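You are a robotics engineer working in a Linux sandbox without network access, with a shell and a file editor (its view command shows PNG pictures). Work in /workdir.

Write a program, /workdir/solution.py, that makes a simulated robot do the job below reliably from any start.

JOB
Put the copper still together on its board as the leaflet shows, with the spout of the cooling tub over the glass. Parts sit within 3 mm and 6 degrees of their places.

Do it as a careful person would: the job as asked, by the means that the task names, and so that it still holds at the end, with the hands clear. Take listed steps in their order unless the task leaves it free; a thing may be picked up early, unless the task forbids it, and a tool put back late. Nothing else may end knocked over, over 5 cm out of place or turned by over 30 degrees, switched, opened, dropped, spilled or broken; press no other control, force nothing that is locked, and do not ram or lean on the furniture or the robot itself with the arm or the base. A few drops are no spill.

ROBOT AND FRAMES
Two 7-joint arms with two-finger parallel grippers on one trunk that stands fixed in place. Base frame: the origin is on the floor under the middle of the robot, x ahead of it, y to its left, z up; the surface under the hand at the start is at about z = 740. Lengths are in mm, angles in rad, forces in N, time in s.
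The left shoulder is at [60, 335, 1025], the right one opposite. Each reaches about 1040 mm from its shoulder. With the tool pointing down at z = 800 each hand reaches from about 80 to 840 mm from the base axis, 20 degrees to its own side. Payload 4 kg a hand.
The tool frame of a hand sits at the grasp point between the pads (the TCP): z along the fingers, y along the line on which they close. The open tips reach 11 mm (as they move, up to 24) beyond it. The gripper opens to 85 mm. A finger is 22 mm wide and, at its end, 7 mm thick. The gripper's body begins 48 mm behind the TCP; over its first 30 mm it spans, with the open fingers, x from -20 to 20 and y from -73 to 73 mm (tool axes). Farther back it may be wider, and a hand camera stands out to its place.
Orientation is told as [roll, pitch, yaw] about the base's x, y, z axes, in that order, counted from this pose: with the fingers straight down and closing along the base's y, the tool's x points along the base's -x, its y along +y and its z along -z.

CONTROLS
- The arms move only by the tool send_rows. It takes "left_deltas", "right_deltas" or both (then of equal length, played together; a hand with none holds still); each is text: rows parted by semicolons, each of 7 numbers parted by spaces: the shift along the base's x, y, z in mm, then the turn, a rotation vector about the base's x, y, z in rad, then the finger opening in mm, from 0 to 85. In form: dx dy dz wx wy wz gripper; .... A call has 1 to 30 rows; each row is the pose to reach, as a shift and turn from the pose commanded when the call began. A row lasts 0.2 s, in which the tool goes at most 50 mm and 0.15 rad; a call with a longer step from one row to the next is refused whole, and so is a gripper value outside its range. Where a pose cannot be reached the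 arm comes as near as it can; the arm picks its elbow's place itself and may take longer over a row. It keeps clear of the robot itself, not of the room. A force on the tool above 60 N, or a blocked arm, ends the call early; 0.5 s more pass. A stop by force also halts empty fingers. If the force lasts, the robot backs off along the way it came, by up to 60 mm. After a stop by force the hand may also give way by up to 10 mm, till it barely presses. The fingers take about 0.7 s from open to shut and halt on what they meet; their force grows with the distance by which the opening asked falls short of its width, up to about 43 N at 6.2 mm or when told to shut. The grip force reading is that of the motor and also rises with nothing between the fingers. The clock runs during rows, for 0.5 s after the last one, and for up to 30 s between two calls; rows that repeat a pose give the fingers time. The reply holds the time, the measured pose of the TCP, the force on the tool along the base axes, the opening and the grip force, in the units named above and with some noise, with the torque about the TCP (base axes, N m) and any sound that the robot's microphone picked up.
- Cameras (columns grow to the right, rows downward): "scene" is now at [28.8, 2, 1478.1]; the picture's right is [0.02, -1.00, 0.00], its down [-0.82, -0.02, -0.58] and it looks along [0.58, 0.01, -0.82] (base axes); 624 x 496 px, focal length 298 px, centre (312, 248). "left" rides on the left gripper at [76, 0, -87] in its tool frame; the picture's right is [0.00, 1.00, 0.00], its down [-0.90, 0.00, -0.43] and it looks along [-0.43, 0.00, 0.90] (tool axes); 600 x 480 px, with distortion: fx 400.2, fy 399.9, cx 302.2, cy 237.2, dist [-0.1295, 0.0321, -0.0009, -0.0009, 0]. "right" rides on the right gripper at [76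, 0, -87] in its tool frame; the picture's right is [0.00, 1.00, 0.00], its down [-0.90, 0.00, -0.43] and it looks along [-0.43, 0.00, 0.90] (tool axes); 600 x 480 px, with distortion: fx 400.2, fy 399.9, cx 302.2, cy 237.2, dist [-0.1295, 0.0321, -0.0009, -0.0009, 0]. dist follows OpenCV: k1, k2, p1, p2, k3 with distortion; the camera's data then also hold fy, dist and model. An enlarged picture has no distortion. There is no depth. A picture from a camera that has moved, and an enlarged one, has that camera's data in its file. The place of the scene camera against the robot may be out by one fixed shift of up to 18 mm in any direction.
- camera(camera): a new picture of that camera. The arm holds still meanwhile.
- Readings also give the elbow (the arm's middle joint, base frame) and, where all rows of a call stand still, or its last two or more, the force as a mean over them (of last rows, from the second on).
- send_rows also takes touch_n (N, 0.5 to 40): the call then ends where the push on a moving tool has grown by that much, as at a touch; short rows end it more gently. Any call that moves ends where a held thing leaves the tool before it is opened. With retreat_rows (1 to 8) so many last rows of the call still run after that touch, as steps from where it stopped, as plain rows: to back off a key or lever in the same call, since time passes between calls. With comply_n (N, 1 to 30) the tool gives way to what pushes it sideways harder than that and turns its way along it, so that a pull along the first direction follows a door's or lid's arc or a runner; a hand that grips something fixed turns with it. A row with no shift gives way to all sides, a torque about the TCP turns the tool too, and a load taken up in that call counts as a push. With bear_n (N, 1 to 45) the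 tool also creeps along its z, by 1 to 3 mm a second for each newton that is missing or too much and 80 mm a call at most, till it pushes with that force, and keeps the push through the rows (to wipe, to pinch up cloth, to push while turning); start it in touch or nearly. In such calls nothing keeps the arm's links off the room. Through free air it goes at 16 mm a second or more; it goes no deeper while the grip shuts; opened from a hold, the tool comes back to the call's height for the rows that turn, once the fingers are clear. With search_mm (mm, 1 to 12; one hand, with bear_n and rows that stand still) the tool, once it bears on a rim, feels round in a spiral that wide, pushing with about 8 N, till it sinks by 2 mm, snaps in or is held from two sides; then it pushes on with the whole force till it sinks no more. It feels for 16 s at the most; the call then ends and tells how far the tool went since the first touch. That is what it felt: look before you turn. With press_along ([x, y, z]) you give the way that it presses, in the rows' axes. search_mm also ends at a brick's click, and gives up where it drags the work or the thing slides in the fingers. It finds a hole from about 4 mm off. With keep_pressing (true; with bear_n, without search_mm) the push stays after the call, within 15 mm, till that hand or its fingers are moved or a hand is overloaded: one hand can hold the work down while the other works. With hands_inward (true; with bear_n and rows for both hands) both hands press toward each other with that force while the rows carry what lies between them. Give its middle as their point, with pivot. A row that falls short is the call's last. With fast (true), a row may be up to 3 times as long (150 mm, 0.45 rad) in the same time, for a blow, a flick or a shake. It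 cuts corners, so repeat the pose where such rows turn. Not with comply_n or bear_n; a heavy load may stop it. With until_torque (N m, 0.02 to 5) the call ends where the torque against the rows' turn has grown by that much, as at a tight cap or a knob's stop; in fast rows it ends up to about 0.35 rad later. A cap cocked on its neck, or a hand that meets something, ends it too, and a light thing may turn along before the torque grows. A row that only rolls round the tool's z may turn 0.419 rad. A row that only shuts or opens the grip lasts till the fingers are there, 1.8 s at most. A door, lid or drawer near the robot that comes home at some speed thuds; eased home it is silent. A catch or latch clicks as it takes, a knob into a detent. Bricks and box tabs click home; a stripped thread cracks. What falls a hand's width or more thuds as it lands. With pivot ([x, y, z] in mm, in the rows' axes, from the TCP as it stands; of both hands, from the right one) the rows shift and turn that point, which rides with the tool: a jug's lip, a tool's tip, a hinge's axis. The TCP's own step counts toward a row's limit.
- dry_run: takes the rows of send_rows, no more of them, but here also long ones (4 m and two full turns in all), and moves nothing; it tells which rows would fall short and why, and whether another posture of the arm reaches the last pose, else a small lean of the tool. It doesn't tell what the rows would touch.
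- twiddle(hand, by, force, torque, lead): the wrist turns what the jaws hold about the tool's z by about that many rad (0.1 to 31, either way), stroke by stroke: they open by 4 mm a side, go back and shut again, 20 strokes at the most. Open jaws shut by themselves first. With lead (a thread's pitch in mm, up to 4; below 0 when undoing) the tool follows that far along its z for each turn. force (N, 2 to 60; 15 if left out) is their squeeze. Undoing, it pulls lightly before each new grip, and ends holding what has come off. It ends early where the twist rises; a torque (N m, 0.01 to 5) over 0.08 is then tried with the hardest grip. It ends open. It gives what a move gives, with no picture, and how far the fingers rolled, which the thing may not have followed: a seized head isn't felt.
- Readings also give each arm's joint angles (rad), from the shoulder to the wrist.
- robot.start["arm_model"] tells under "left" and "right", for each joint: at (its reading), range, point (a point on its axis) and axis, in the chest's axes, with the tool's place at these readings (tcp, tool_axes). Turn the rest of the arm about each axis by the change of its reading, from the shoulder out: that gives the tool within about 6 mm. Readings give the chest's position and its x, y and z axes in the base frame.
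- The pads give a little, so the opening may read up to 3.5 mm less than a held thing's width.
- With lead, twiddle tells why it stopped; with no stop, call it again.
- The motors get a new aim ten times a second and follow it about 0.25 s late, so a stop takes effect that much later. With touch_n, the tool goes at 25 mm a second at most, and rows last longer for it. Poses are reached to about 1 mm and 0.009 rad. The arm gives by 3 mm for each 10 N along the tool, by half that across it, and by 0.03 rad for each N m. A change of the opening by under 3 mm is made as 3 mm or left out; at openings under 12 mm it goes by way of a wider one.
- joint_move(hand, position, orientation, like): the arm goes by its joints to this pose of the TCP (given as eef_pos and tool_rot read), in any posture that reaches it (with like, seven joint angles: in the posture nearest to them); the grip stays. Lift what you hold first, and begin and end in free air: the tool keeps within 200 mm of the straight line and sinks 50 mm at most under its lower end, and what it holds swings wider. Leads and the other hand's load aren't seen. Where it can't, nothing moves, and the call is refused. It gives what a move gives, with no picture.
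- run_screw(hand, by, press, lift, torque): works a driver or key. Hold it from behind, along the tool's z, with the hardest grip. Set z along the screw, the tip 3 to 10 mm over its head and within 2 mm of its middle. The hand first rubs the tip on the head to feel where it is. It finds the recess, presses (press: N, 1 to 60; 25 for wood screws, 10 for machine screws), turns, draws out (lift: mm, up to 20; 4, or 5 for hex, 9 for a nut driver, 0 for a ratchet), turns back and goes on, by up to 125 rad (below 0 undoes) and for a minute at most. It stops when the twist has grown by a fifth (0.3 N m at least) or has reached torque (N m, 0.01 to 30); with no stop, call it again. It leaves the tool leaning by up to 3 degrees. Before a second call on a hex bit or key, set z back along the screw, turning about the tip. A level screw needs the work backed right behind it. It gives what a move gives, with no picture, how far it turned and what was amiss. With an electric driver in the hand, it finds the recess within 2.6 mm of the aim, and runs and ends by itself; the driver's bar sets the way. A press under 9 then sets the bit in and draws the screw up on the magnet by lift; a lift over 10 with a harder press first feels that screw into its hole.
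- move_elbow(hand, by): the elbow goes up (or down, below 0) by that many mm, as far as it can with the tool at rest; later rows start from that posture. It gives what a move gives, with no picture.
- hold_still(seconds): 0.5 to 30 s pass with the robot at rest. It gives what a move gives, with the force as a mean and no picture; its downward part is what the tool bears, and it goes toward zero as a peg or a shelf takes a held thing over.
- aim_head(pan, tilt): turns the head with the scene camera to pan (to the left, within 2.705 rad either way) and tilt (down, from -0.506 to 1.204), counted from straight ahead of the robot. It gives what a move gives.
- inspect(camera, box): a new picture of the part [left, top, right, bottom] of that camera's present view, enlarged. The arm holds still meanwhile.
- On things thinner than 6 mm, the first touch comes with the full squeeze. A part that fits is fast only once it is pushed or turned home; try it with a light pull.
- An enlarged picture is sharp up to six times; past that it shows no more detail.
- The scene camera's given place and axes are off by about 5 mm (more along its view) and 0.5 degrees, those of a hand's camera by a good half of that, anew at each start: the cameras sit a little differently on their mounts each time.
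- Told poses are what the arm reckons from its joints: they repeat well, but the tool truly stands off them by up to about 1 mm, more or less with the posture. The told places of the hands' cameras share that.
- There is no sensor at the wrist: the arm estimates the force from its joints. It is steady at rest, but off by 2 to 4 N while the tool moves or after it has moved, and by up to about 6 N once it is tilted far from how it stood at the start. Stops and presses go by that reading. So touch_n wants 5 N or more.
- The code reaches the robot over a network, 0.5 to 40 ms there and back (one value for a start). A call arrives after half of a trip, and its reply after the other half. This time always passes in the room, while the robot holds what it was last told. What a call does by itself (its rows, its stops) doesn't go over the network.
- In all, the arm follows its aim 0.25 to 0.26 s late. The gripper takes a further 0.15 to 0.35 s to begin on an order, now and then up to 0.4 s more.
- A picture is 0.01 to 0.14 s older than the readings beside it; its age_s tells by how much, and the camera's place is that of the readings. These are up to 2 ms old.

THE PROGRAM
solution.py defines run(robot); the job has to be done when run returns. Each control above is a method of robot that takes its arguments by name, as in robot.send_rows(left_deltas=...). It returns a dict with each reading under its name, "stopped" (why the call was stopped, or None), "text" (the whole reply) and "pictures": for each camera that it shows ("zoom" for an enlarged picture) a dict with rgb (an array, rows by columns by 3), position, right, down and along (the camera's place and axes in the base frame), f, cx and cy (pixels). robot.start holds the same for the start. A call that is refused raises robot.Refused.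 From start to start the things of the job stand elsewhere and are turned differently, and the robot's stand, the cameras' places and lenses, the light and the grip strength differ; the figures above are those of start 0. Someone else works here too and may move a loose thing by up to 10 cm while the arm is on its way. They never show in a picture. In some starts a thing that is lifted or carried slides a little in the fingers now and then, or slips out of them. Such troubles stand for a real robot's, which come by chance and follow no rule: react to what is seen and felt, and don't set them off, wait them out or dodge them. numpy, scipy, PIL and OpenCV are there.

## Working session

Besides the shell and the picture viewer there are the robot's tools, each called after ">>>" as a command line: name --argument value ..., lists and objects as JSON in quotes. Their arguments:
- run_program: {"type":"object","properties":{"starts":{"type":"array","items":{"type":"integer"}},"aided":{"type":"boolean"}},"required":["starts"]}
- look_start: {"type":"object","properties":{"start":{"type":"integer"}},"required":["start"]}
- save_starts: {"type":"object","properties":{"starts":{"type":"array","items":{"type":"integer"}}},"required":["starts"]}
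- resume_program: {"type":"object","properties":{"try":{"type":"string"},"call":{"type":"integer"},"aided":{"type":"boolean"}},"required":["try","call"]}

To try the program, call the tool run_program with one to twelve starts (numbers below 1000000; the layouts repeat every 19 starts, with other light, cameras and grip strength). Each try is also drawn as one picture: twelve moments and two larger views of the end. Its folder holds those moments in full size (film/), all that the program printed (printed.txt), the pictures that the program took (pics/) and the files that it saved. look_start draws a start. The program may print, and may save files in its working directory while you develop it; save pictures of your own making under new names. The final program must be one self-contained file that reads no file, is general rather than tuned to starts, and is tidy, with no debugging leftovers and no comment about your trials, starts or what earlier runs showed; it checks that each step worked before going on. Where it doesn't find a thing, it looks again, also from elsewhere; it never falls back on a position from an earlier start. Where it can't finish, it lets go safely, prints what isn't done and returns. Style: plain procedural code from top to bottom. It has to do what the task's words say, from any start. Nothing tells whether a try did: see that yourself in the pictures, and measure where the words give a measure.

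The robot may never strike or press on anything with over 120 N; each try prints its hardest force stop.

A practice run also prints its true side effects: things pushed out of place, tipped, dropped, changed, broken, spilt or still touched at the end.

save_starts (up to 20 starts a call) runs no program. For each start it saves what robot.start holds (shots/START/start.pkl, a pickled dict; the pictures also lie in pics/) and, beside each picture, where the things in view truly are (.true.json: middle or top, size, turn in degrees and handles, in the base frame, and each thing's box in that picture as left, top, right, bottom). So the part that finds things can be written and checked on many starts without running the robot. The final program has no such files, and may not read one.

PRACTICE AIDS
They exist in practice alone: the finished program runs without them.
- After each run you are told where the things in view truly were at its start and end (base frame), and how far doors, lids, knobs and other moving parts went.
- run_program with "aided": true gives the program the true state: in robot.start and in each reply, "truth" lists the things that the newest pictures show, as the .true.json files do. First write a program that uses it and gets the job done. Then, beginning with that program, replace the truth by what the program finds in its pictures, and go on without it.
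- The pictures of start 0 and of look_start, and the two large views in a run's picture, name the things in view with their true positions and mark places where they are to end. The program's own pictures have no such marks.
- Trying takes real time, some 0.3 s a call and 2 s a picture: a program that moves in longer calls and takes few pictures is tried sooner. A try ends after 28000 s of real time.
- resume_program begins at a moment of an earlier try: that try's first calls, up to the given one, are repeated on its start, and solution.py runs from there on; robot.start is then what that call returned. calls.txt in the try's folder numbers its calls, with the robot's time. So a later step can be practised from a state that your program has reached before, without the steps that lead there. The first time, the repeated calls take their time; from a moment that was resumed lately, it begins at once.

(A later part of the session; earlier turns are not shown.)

```bash
cd /workdir && for s in 40 43 49 52 53 54; do echo == $s; grep -E 'PRINT|VERDICT|review|rss|mounts|real|fallen|mark coil|examine coil' runs/018_start$s/log.txt | cut -c1-260; done
```

```text
== 40
mounts {'scene': ([-4.6, 8.5, 5.4], [0.5, -0.3, -0.1]), 'left': ([-4.0, -1.2, 4.3], [0.1, 0.3, 0.1]), 'right': ([1.3, 0.6, 5.4], [0.0, -0.2, -0.2])} board ([397.5, -41.7, 740.0], [-0.0, -0.0, -87.9])
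rss 335
   mark coil False 0.43/0.42 ([1.4, 0.3, -0.0], -12.0)
   mark coil False 0.45/0.44 ([1.3, 0.4, -0.0], 34.0)
   mark coil False 0.45/0.43 ([1.0, 0.3, -0.0], -5.0)
#357 examine coil True 3 views [np.float64(0.53), np.float64(0.58), np.float64(0.57)] ([604.0, -80.7, 740.0], [-0.0, -0.0, 116.3]) ([1.0, 0.3, -0.0], -5.0) off 
#389 examine coil True 1 views [np.float64(0.51)] ([400.4, -96.8, 816.7], [-0.0, 0.0, -87.9]) ([0.4, 0.2, 0.7], -5.0) off ([0.6, -0.0, 0.0], [-0.0, -0.0, -0.4])
#472 review [] [0.61, 0.6, 0.6, 0.78, 0.44, 0.55, 0.71]
#472 PRINT The still is put together.
VERDICT ok burn 1.3/0 trip 0.7/1 trip 0.4/0 boil 2.1/0 siev 2.0/0 head 1.8/0 glas 0.6/0 tub 1.0/1 coil 0.7/5 neck 1.4/0 ther 1.0/1 rss 335 t 547
real 615 s
== 43
mounts {'scene': ([-1.5, 6.6, 13.9], [0.6, 0.1, -0.1]), 'left': ([-1.3, -2.9, -0.3], [0.1, 0.0, -0.1]), 'right': ([-1.5, 1.2, -0.4], [-0.2, -0.2, -0.4])} board ([472.3, 79.9, 740.0], [-0.0, 0.0, -88.5])
rss 345
   mark coil False 0.45/0.43 ([1.6, -0.7, 0.0], -94.0)
   mark coil False 0.53/0.48 ([1.2, -0.6, -0.0], 1.0)
   mark coil False 0.53/0.51 ([1.1, -0.6, -0.0], 21.0)
#369 examine coil True 3 views [np.float64(0.57), np.float64(0.55), np.float64(0.62)] ([621.1, -146.6, 740.0], [0.0, 0.0, -38.9]) ([1.1, -0.6, -0.0], 21.0) off 
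#401 examine coil True 1 views [np.float64(0.52)] ([473.8, 24.7, 816.7], [-0.0, 0.0, -88.6]) ([0.8, -0.3, 0.7], 22.0) off ([-0.3, -0.6, -0.0], [-0.0, 0.0, -0.0])
#487 review [] [0.65, 0.58, 0.62, 0.78, 0.45, 0.65, 0.69]
#487 PRINT The still is put together.
VERDICT BAD ['coil'] burn 0.3/0 trip 0.4/1 trip 1.1/1 boil 1.7/0 siev 1.4/0 head 1.2/0 glas 1.7/0 tub 0.7/0 coil 0.7/22 neck 1.8/1 ther 1.1/2 rss 345 t 580
real 660 s
== 49
mounts {'scene': ([6.5, 20.7, -15.1], [0.4, -0.1, 0.0]), 'left': ([-2.4, -1.6, -1.1], [0.0, 0.0, 0.1]), 'right': ([-2.2, -6.3, 3.5], [-0.0, 0.1, 0.0])} board ([411.7, -16.7, 740.0], [0.0, 0.0, -88.8])
rss 349
#256 PRINT Trying again: the head is not where it was
   mark coil False 0.41/0.39 ([-0.9, -0.6, -0.0], 14.0)
   mark coil False 0.51/0.48 ([-1.3, -0.6, -0.0], 15.0)
   mark coil False 0.50/0.44 ([-1.2, -0.7, -0.0], 10.0)
#383 examine coil True 3 views [np.float64(0.5), np.float64(0.58), np.float64(0.58)] ([597.8, -88.7, 740.0], [-0.0, 0.0, -41.6]) ([-1.2, -0.7, -0.0], 10.0) off 
#414 examine coil True 1 views [np.float64(0.42)] ([413.1, -72.0, 816.7], [-0.0, -0.0, -88.3]) ([0.1, -0.0, 0.7], 9.0) off ([0.2, 0.4, -0.0], [-0.0, 0.0, 0.6])
#431 PRINT Trying again: the neck slipped out of the fingers
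#446 review [] [0.63, 0.71, 0.63, 0.78, 0.55, 0.64]
#535 review [] [0.63, 0.65, 0.63, 0.78, 0.47, 0.61, 0.63]
#535 PRINT The still is put together.
VERDICT BAD ['coil'] burn 1.0/0 trip 0.5/0 trip 0.9/0 boil 1.2/0 siev 1.2/0 head 1.3/0 glas 1.2/0 tub 1.6/0 coil 1.6/8 neck 1.8/1 ther 1.3/1 rss 349 t 632
real 706 s
== 52
mounts {'scene': ([-4.8, 7.1, -5.0], [0.5, 0.0, 0.1]), 'left': ([-3.2, 1.2, -0.7], [-1.0, -0.1, -0.5]), 'right': ([-1.9, 0.1, -3.0], [0.0, -0.2, 0.3])} board ([429.5, -65.7, 740.0], [-0.0, -0.0, 91.4])
rss 328
#61 PRINT Trying again: the burner is not where it was
   mark coil False 0.45/0.41 ([-0.3, 0.1, -0.0], 21.0)
   mark coil False 0.47/0.44 ([-0.4, 0.0, 0.0], 37.0)
   mark coil False 0.43/0.42 ([-0.5, -0.1, 0.0], 9.0)
#389 examine coil True 3 views [np.float64(0.54), np.float64(0.59), np.float64(0.58)] ([641.5, -237.1, 740.0], [0.0, 0.0, 125.6]) ([-0.5, -0.1, 0.0], 9.0) off 
#420 examine coil True 1 views [np.float64(0.45)] ([429.1, -10.0, 816.7], [-0.0, 0.0, 90.8]) ([0.1, -0.0, 0.7], 7.0) off ([-0.3, 0.4, -0.0], [0.0, 0.0, -0.5])
#505 review [] [0.53, 0.69, 0.63, 0.64, 0.74, 0.47, 0.63, 0.68]
#505 PRINT The still is put together.
VERDICT BAD ['coil'] burn 1.3/0 trip 1.9/0 trip 0.6/1 boil 1.7/0 siev 1.9/0 head 0.6/0 glas 1.2/0 tub 1.1/0 coil 0.7/7 neck 1.8/0 ther 1.3/1 rss 328 t 619
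real 696 s
== 53
mounts {'scene': ([7.3, 9.8, 5.8], [0.3, 0.1, 0.2]), 'left': ([-1.5, -2.4, 1.8], [0.2, -0.4, 0.0]), 'right': ([0.9, 1.9, -3.5], [0.2, 0.1, 0.2])} board ([547.7, 23.5, 740.0], [0.0, -0.0, -171.6])
rss 335
#339 PRINT Trying again: the tub has turned in the fingers
   mark coil False 0.49/0.45 ([-0.6, -0.7, 0.0], 48.0)
   mark coil False 0.42/0.42 ([-0.8, -0.9, -0.0], 3.0)
   mark coil False 0.41/0.40 ([-0.6, -1.0, 0.0], 6.0)
#405 examine coil True 3 views [np.float64(0.5), np.float64(0.53), np.float64(0.55)] ([643.4, -145.0, 740.0], [-0.0, 0.0, 160.6]) ([-0.6, -1.0, 0.0], 6.0) off 
#437 examine coil True 1 views [np.float64(0.44)] ([494.0, 15.1, 816.7], [0.0, -0.0, -171.2]) ([-0.0, 0.1, 0.7], 5.0) off ([-0.4, 0.2, -0.0], [-0.0, 0.0, 0.7])
#561 review [] [0.65, 0.65, 0.65, 0.61, 0.76, 0.43, 0.52, 0.62]
#561 PRINT The still is put together.
VERDICT ok burn 1.2/0 trip 0.5/1 trip 1.2/0 boil 1.1/0 siev 1.6/0 head 1.3/0 glas 0.9/0 tub 1.1/0 coil 1.6/4 neck 2.0/1 ther 1.1/0 rss 335 t 671
real 762 s
== 54
mounts {'scene': ([12.0, 31.6, -9.7], [0.3, 0.1, 0.1]), 'left': ([0.0, 1.8, 0.5], [0.2, -0.1, 0.1]), 'right': ([-6.1, -3.9, -1.4], [0.1, 0.1, 0.4])} board ([456.0, -125.0, 740.0], [-0.0, -0.0, -94.2])
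rss 339
#265 PRINT Trying again: the right hand was stopped on its way
   mark coil False 0.38/0.37 ([-0.3, 2.3, -0.0], 21.0)
   mark coil False 0.33/0.29 ([-0.2, 2.4, 0.0], -172.0)
   mark coil False 0.34/0.33 ([0.8, -0.6, 0.0], 35.0)
#390 examine coil True 3 views [np.float64(0.46), np.float64(0.39), np.float64(0.36)] ([625.8, -281.6, 740.0], [0.0, 0.0, 39.0]) ([0.8, -0.6, 0.0], 35.0) off 
#431 fallen right [(np.float64(0.08), [381.0, -159.0, 797.0], 89), (np.float64(0.08), [376.0, -173.0, 812.0], 87), (np.float64(0.07), [381.0, -152.0, 796.0], 88)] 1s
#436 fallen right [(np.float64(0.07), [401.0, -230.0, 799.0], 116), (np.float64(0.06), [421.0, -239.0, 787.0], 106), (np.float64(0.05), [393.0, -228.0, 786.0], 103)] 1s
#436 examine coil False 4 views [np.float64(0.37), np.float64(0.3), np.float64(0.28), np.float64(0.3)]
   mark coil False 0.35/0.28 ([-1.7, 2.0, 0.7], 11.0)
#448 fallen right [(np.float64(0.07), [382.0, -172.0, 782.0], 88), (np.float64(0.07), [383.0, -128.0, 776.0], 84), (np.float64(0.06), [382.0, -177.0, 780.0], 89)] 1s
#453 fallen right [(np.float64(0.07), [402.0, -227.0, 798.0], 119), (np.float64(0.06), [392.0, -196.0, 788.0], 107), (np.float64(0.05), [395.0, -233.0, 785.0], 100)] 1s
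#453 examine coil False 3 views [np.float64(0.39), np.float64(0.29), np.float64(0.29)]
#453 fallen right [(np.float64(0.21), [470.0, -102.0, 836.0], 150), (np.float64(0.18), [492.0, -220.0, 838.0], 149), (np.float64(0.16), [495.0, -220.0, 836.0], 150)] 16s
#461 fallen right [] 0s
#466 fallen right [] 1s
#466 examine coil False 3 views [np.float64(0.11), np.float64(0.07), np.float64(0.06)]
   mark coil False 0.36/0.28 ([-1.5, 2.3, 0.7], 13.0)
#479 fallen right [(np.float64(0.07), [379.0, -153.0, 793.0], 85), (np.float64(0.07), [383.0, -129.0, 775.0], 83), (np.float64(0.05), [381.0, -196.0, 780.0], 89)] 1s
#484 fallen right [(np.float64(0.06), [424.0, -238.0, 803.0], 122), (np.float64(0.04), [395.0, -233.0, 785.0], 100), (np.float64(0.03), [399.0, -225.0, 755.0], 26)] 1s
#484 examine coil False 3 views [np.float64(0.38), np.float64(0.28), np.float64(0.3)]
#484 fallen right [(np.float64(0.07), [180.0, -288.0, 786.0], 104), (np.float64(0.04), [180.0, -274.0, 793.0], 106), (np.float64(0.03), [184.0, -286.0, 790.0], 105)] 3s
   mark coil False 0.40/0.31 ([-1.7, 2.3, 0.7], 11.0)
#496 fallen right [(np.float64(0.1), [378.0, -176.0, 804.0], 88), (np.float64(0.07), [383.0, -162.0, 782.0], 88), (np.float64(0.06), [384.0, -155.0, 779.0], 88)] 1s
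#501 fallen right [(np.float64(0.05), [392.0, -223.0, 782.0], 104), (np.float64(0.04), [404.0, -222.0, 758.0], 24), (np.float64(0.04), [387.0, -215.0, 802.0], 119)] 1s
#501 examine coil False 3 views [np.float64(0.37), np.float64(0.28), np.float64(0.28)]
#501 fallen right [(np.float64(0.11), [218.0, -41.0, 841.0], 123), (np.float64(0.09), [233.0, -51.0, 873.0], 121), (np.float64(0.08), [219.0, -30.0, 829.0], 108)] 5s
   mark coil False 0.34/0.26 ([-1.5, 2.3, 0.7], 12.0)
#520 fallen right [(np.float64(0.07), [380.0, -157.0, 796.0], 88), (np.float64(0.06), [383.0, -165.0, 780.0], 88), (np.float64(0.06), [381.0, -196.0, 782.0], 90)] 1s
#525 fallen right [(np.float64(0.08), [390.0, -209.0, 788.0], 105), (np.float64(0.06), [402.0, -227.0, 797.0], 119), (np.float64(0.05), [430.0, -242.0, 763.0], 32)] 1s
#525 examine coil False 3 views [np.float64(0.38), np.float64(0.32), np.float64(0.3)]
#525 fallen scene [(np.float64(0.34), [885.0, -424.0, 823.0], 133), (np.float64(0.33), [884.0, -426.0, 824.0], 135), (np.float64(0.32), [885.0, -425.0, 822.0], 131)] 77s
#534 fallen right [(np.float64(0.21), [889.0, -423.0, 832.0], 147), (np.float64(0.21), [901.0, -403.0, 821.0], 131), (np.float64(0.21), [922.0, -428.0, 797.0], 119)] 8s
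#539 fallen right [(np.float64(0.19), [939.0, -446.0, 842.0], 173), (np.float64(0.19), [940.0, -446.0, 839.0], 171), (np.float64(0.18), [938.0, -446.0, 840.0], 172)] 7s
#539 examine coil False 3 views [np.float64(0.11), np.float64(0.1), np.float64(0.09), np.float64(0.09), np.float64(0.08), np.float64(0.09), np.float64(0.09), np.float64(0.1), np.float64(0.11), np.float64(0.09), np.float64(0.09), np.float64(0.07), np.float64(0.
#543 fallen right [(np.float64(0.21), [514.0, -239.0, 817.0], 138), (np.float64(0.2), [516.0, -235.0, 828.0], 149), (np.float64(0.2), [519.0, -247.0, 837.0], 153)] 23s
#551 fallen right [(np.float64(0.1), [378.0, -232.0, 782.0], 86), (np.float64(0.07), [393.0, -229.0, 782.0], 94), (np.float64(0.07), [394.0, -232.0, 791.0], 110)] 1s
#556 fallen right [(np.float64(0.11), [401.0, -225.0, 828.0], 107), (np.float64(0.09), [401.0, -226.0, 829.0], 106), (np.float64(0.06), [403.0, -243.0, 800.0], 118)] 1s
#556 examine coil False 3 views [np.float64(0.18), np.float64(0.12), np.float64(0.1), np.float64(0.15), np.float64(0.13), np.float64(0.14), np.float64(0.13), np.float64(0.15), np.float64(0.09), np.float64(0.1), np.float64(0.09), np.float64(0.14)]
   mark coil False 0.37/0.30 ([-1.8, 2.4, 0.7], 12.0)
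#568 fallen right [(np.float64(0.06), [381.0, -195.0, 782.0], 89), (np.float64(0.06), [382.0, -165.0, 779.0], 88), (np.float64(0.04), [384.0, -159.0, 778.0], 88)] 1s
#573 fallen right [(np.float64(0.06), [399.0, -230.0, 799.0], 116), (np.float64(0.05), [421.0, -239.0, 786.0], 107), (np.float64(0.05), [396.0, -231.0, 790.0], 106)] 2s
#573 examine coil False 3 views [np.float64(0.38), np.float64(0.31), np.float64(0.3)]
#573 fallen right [(np.float64(0.14), [229.0, -416.0, 838.0], 145), (np.float64(0.13), [231.0, -429.0, 841.0], 145), (np.float64(0.12), [229.0, -434.0, 837.0], 147)] 12s
   mark coil False 0.38/0.31 ([0.5, -1.3, 0.7], 18.0)
#591 fallen left [(np.float64(0.15), [396.0, -131.0, 791.0], 106), (np.float64(0.15), [443.0, -123.0, 814.0], 132), (np.float64(0.15), [442.0, -128.0, 807.0], 128)] 3s
   mark coil False 0.41/0.36 ([0.4, -1.4, 0.7], 18.0)
#596 fallen left [] 0s
   mark coil False 0.40/0.37 ([0.3, -1.3, 0.7], 12.0)
#596 examine coil True 3 views [np.float64(0.41), np.float64(0.5), np.float64(0.49)] ([452.3, -180.3, 816.7], [0.0, -0.0, -115.6]) ([0.3, -1.3, 0.7], 12.0) off ([2.6, -0.3, -0.0], [-0.0, 0.0, -21.1])
#632 examine coil True 2 views [np.float64(0.41), np.float64(0.43)] ([453.0, -179.7, 816.7], [-0.0, -0.0, -93.3]) ([1.0, -0.7, 0.7], 11.0) off ([0.2, 0.2, -0.0], [0.0, 0.0, 1.1])
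#721 review [] [0.56, 0.59, 0.62, 0.59, 0.77, 0.46, 0.6, 0.61]
#721 PRINT The still is put together.
VERDICT BAD ['coil'] burn 0.4/0 trip 1.0/0 trip 0.2/0 boil 1.9/0 siev 2.1/0 head 1.0/0 glas 0.7/0 tub 0.8/1 coil 0.7/10 neck 1.7/0 ther 1.2/1 rss 339 t 1074
real 1288 s
```

```bash
cd /workdir && ls && wc -l src/*.py dev/still.py && cat dev/mk.sh && cat src/a_geometry.py
```

```text
dev
mont.py
old
pics
runs
shots
solution.py
src
start0
   239 src/a_geometry.py
   412 src/b_vision.py
   281 src/c_motion.py
   341 src/d_looking.py
   311 src/e_steps.py
  1584 dev/still.py
  3168 total
#!/bin/bash
cat /workdir/src/[a-z]_*.py > /workdir/dev/still.py
"""Puts the copper still together on its board, step by step as the leaflet shows.

Every part is known as a small mesh. The meshes are matched to the colours and edges in the pictures to find
the parts on the table, in the fingers and on the still. Lengths are in mm, angles in rad.
"""
from functools import lru_cache

import cv2
import numpy as np
from numpy.linalg import inv, norm
from scipy.spatial import KDTree
from scipy.spatial.transform import Rotation, Slerp

TABLE = 740.0
UP = np.array([0.0, 0.0, 1.0])
TURN = 2 * np.pi
COPPER, BRASS, WOOD, IRON, WHITE, STEEL, GLASS, GREEN = range(8)


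# ---------------------------------------------------------------- poses and meshes

def frame(position=(0, 0, 0), turn=(0, 0, 0)):
    pose = np.eye(4)
    pose[:3, :3] = Rotation.from_rotvec(turn).as_matrix()
    pose[:3, 3] = position
    return pose


def spin(angle):
    return frame(turn=(0, 0, angle))


def raised(pose, by):
    return frame(by * UP) @ pose


def place(pose, points):
    return np.asarray(points) @ np.swapaxes(pose[..., :3, :3], -1, -2) + pose[..., :3, 3]


def unit(vectors):
    return vectors / (norm(vectors, axis=-1, keepdims=True) + 1e-12)


def gap(a, b):
    """The distance and the angle between two poses."""
    return norm(a[:3, 3] - b[:3, 3]), Rotation.from_matrix(a[:3, :3].T @ b[:3, :3]).magnitude()


def tilt(poses, axis=UP):
    return np.arccos(np.clip(poses[..., :3, 2] @ axis, -1, 1))


def turned(pose, degrees):
    """The pose turned about the vertical through its origin by each of these angles."""
    return np.array([frame(pose[:3, 3]) @ spin(a) @ frame(-pose[:3, 3]) @ pose for a in np.radians(degrees)])


def between(a, b, share):
    change = inv(a) @ b
    return a @ frame(share * change[:3, 3], share * Rotation.from_matrix(change[:3, :3]).as_rotvec())


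def skin(rings, stuff):
    """The surface over a stack of closed rings: quads, and edges with the two quads beside each."""
    m, n = rings.shape[:2]
    at = np.arange(m * n).reshape(m, n)
    beside = np.roll(at, -1, 1)
    quads = np.stack([at[:-1], beside[:-1], beside[1:], at[1:]], -1).reshape(-1, 4)
    face = at[:-1]
    edges = np.vstack([np.stack([at, beside], -1).reshape(-1, 2), np.stack([at[:-1], at[1:]], -1).reshape(-1, 2)])
    sides = np.vstack([np.stack([np.vstack([face[:1], face]), np.vstack([face, face[-1:]])], -1).reshape(-1, 2),
                       np.stack([face, np.roll(face, 1, 1)], -1).reshape(-1, 2)])
    points = rings.reshape(-1, 3)
    corner = points[quads]
    normals = unit(np.cross(corner[:, 2] - corner[:, 0], corner[:, 3] - corner[:, 1]))
    sharp = (np.sum(normals[sides[:, 0]] * normals[sides[:, 1]], 1) < 0.8) | (sides[:, 0] == sides[:, 1])
    return dict(points=points, quads=quads, normals=normals, edges=edges, sides=sides, sharp=sharp,
                stuff=np.full(len(quads), stuff))


def lathe(profile, stuff, at=(0, 0, 0)):
    r, z = np.array(profile, float).T
    a = np.linspace(0, TURN, 48 if r.max() > 13 else 24, endpoint=False)
    return skin(np.stack([np.outer(r, np.cos(a)), np.outer(r, np.sin(a)), np.outer(z, a * 0 + 1)], -1) + at, stuff)


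def tube(path, radius, stuff, side=(0, 1, 0)):
    path = np.array(path, float)
    ahead = unit(np.gradient(path, axis=0))
    u = unit(np.cross(side, ahead))
    a = np.linspace(0, TURN, 16, endpoint=False)[:, None]
    return skin(path[:, None] + radius * (np.cos(a) * u[:, None] + np.sin(a) * np.cross(ahead, u)[:, None]), stuff)


def block(layers, stuff):
    """A body of rectangular sections, each given as (x0, x1, y0, y1, z), from the bottom up."""
    rings = np.array([[(x0, y0, z), (x1, y0, z), (x1, y1, z), (x0, y1, z)] for x0, x1, y0, y1, z in layers], float)
    lids = np.repeat(rings.mean(1, keepdims=True), 4, 1)
    return skin(np.concatenate([lids[:1], rings, lids[-1:]]), stuff)


def box(x0, x1, y0, y1, z0, z1, stuff):
    return block([(x0, x1, y0, y1, z0), (x0, x1, y0, y1, z1)], stuff)


def bent(corners, radius):
    corners = np.array(corners, float)
    t = np.linspace(0, 1, 7)[:, None]
    bends = [b + radius * ((1 - t) ** 2 * unit(a - b) + t ** 2 * unit(c - b))
             for a, b, c in zip(corners, corners[1:], corners[2:])]
    return np.vstack([corners[:1], *bends, corners[-1:]])


def mouth(outer, inner, chamfer, top, floor):
    return [(outer, top), (inner + chamfer, top), (inner, top - chamfer), (inner, floor)]


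def moved(mesh, pose):
    return dict(mesh, points=place(pose, mesh["points"]), normals=mesh["normals"] @ pose[:3, :3].T)


def join(*pieces):
    """One mesh of several, with spots strewn evenly over its surface."""
    mesh = {key: np.concatenate([piece[key] for piece in pieces]) for key in ("points", "normals", "sharp", "stuff")}
    for key, counted in (("quads", "points"), ("edges", "points"), ("sides", "quads")):
        starts = np.cumsum([0] + [len(piece[counted]) for piece in pieces])
        mesh[key] = np.concatenate([piece[key] + start for piece, start in zip(pieces, starts)])
    a, b, c, d = np.moveaxis(mesh["points"][mesh["quads"]], 1, 0)
    area = np.cumsum(norm(np.cross(c - a, d - b), axis=1) / 2)
    chance = np.random.default_rng(0)
    k = chance.permutation(np.searchsorted(area, np.arange(0.5, area[-1], min(5.0, area[-1] / 1500))))
    u, v = chance.random((2, len(k), 1))
    mesh["spots"] = (1 - u) * ((1 - v) * a[k] + v * d[k]) + u * ((1 - v) * b[k] + v * c[k])
    mesh["spot_quads"] = k
    low, high = mesh["points"].min(0), mesh["points"].max(0)
    mesh["middle"] = (low + high) / 2
    mesh["radius"] = norm(mesh["points"] - mesh["middle"], axis=1).max()
    return mesh


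def corners(mesh, pose):
    return place(pose, mesh["points"])


def lying(mesh, pose):
    """The mesh in this pose's attitude, with its middle over the origin and its lowest point at height 0."""
    return frame(-np.r_[place(pose, mesh["middle"])[:2], corners(mesh, pose)[:, 2].min()]) @ pose


def plug(x, z):
    return lathe([(0, 0), (4.6, 0), (6.1, 1.5), (6.1, 12.3), (9.25, 12.3), (9.25, 17), (0, 17)], BRASS, (x, 0, z))


def trio(x, first):
    return [(x + 52 * np.cos(a), 52 * np.sin(a), 0) for a in np.radians(first + np.array([0, 120, 240]))]


WINDING = np.c_[29.1 * np.cos(np.linspace(0, 4 * TURN, 81)), 29.1 * np.sin(np.linspace(0, 4 * TURN, 81)),
                np.linspace(8.1, 60.3, 81)]
# What tells how an otherwise round part is turned.
MARKS = {
    "tripod": join(*[lathe([(0, 0), (3.2, 0), (4.4, 1.2), (4.4, 50.2), (3.4, 51.2), (0, 51.2)], IRON, at)
                     for at in trio(0, 0)]),
    "tub": join(tube(bent([(44, 0, 19.4), (73, 0, 16.7), (73, 0, 6.3)], 6), 3.2, BRASS)),
    "coil": join(tube(WINDING[-8:], 4.4, COPPER, UP),
                 tube([WINDING[-1], (8.8, 8.1, 65.3), (0, 0, 78)], 4.4, COPPER, UP)),
    "thermometer": join(moved(box(2, 9.5, -0.45, 0.45, 28, 28.1, IRON), spin(np.radians(166))))}
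MESHES = {
    "board": join(
        box(-164.6, 164.6, -67.6, 67.6, 0, 18, WOOD),
        *[lathe([(9.9, 18)] + mouth(9.9, 5.1, 2.3, 26, 18), BRASS, at) for at in trio(-95, 90) + trio(55, 60)],
        lathe([(27.4, 18)] + mouth(27.4, 23.8, 1.6, 24, 18), BRASS, (-95, 0, 0)),
        lathe([(20.4, 18)] + mouth(20.4, 17, 1.6, 23, 18), BRASS, (133, 0, 0))),
    "burner": join(
        lathe([(0, 0), (21.5, 0), (23, 1.5), (23, 18.9), (19.5, 22.4), (7, 25.1), (7, 30), (0, 30)], BRASS),
        lathe([(3.5, 30), (3.5, 35), (2.5, 36), (0, 36)], WHITE)),
    "tripod": join(lathe([(42.1, 41.6), (49.1, 41.6)] + mouth(49.1, 42.1, 1.8, 53.5, 41.6), IRON), MARKS["tripod"]),
    "boiler": join(
        lathe([(0, 0), (39.8, 0), (41.3, 1.5), (41.3, 7), (47.5, 7), (55.4, 20), (55.8, 38.5), (52.9, 44.4),
               (29, 66.7)] + mouth(29, 25.4, 1.6, 86, 69.5) + [(20.8, 69.5), (20.8, 65), (0, 10)], COPPER)),
    "sieve": join(
        lathe([(0, 0), (23.6, 0), (24.6, 1), (24.6, 3.6), (3, 3.6), (3, 23.7), (6.5, 23.7), (6.5, 36.6), (5.5, 37.6),
               (0, 37.6)], BRASS)),
    "head": join(
        lathe([(0, 0), (23.2, 0), (24.7, 1.5), (24.7, 10), (29.2, 10), (37.1, 21.7), (37.3, 33), (34.8, 38.7),
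               (12, 57.3)] + mouth(12, 6.7, 2.1, 74, 58) + [(0, 58)], COPPER)),
    "glass": join(lathe([(0, 0), (16, 0), (20, 43.6), (18, 43.6), (14.5, 7), (0, 7)], GLASS)),
    "tub": join(
        lathe([(0, 0), (39.9, 0), (41.4, 1.5), (41.4, 7), (44.5, 7), (48, 80), (49.1, 81), (49.1, 81.6), (45, 81.6),
               (41.2, 12.2), (0, 12.2)], COPPER), MARKS["tub"]),
    "coil": join(
        lathe([(0, 0), (38.8, 0), (40.3, 1.5), (40.3, 3.8), (0, 3.8)], COPPER),
        tube(WINDING[:-7], 4.4, COPPER, UP), MARKS["coil"],
        lathe([(5, 76), (12, 84)] + mouth(12, 6.75, 2.1, 103.8, 88) + [(0, 88)], COPPER)),
    "neck": join(
        tube(bent([(-75, 0, 50.6), (-75, 0, 82.9), (75, 0, 58.1), (75, 0, 17)], 17), 5.75, COPPER),
        plug(-75, 33.6), plug(75, 0),
        lathe([(0, 77), (7.9, 77)] + mouth(7.9, 3.5, 2, 100.4, 86) + [(0, 86)], BRASS, (-49, 0, 0))),
    "thermometer": join(
        lathe([(0, 0), (1.5, 0), (3, 2), (3, 13), (8, 13), (15, 16), (15, 27), (14, 28)], STEEL),
        lathe([(14, 28), (0, 28)], WHITE)),
    "thermometer rest": join(
        box(-25, 25, -25, 25, 0, 4.8, WHITE), lathe([(15, 4.8)] + mouth(15, 3.7, 1, 18.2, 4.8), WHITE)),
    "pipe rest": join(
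        box(-95, 95, -24, 24, 0, 6, WHITE),
        *[lathe([(14, 6)] + mouth(14, 6.6, 1.5, top, top - 12), WHITE, (x, 0, 0)) for x, top in ((-75, 54), (75, 20))]),
    "leaflet": join(block([(-210, 210, -96, -94, 0), (-210, 210, 55, 57, 265)], WHITE),
                    box(-210, 210, -93, 96, 0, 1.5, WHITE)),
    "bottle": join(
        lathe([(0, 0), (40, 0), (40, 160), (33, 190), (19, 225), (14, 255), (14, 300), (0, 300)], GREEN)),
}


def tip(width):
    """How far the fingertips reach beyond the TCP at this opening."""
    return np.sqrt(57.15 ** 2 - (width / 2 - 5.5) ** 2) - 32.6


@lru_cache(None)
def fingers(closed, opened):
    """The room that the fingers take up between two openings, in the tool's frame."""
    a, b, end, far = closed / 2, opened / 2, tip(closed), tip(opened)
    layers = [(20, 8, 68, far - 105), (20, 8, max(b + 31, 64), far - 85), (20, a, b + 31, end - 47),
              (20, a, b + 20, end - 38), (11.5, a, b + 14, end - 37), (11.5, a, b + 7.5, end)]
    return join(block([(-x, x, near, out, z) for x, near, out, z in layers], IRON),
                block([(-x, x, -out, -near, z) for x, near, out, z in layers], IRON))


def fouls(points, width):
    """Whether any of these points, in the tool's frame, is in the way of a hand that closes to this width."""
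    x, y, z = np.abs(points[..., 0]), np.abs(points[..., 1]) - width / 2, points[..., 2]
    in_finger = (z < tip(width) + 2.5) & (x < np.where(z > tip(width) - 35, 12.5, 22)) & (y > 1.5) & (y < 45)
    return (in_finger | (z < -42) & (x < 24) & (y < 60) | (z < -72)).any(-1)


HAND = join(lathe([(0, -350), (47, -350), (47, -125), (40, -120), (39, -78), (0, -78)], IRON),
            box(35, 98, -17, 17, -116, -78, IRON), box(-56, -30, -16, 16, -120, -78, IRON),
            box(35, 82, -51, 51, -176, -127, IRON), box(-21, 21, -43, 43, -80, -46, IRON))
```

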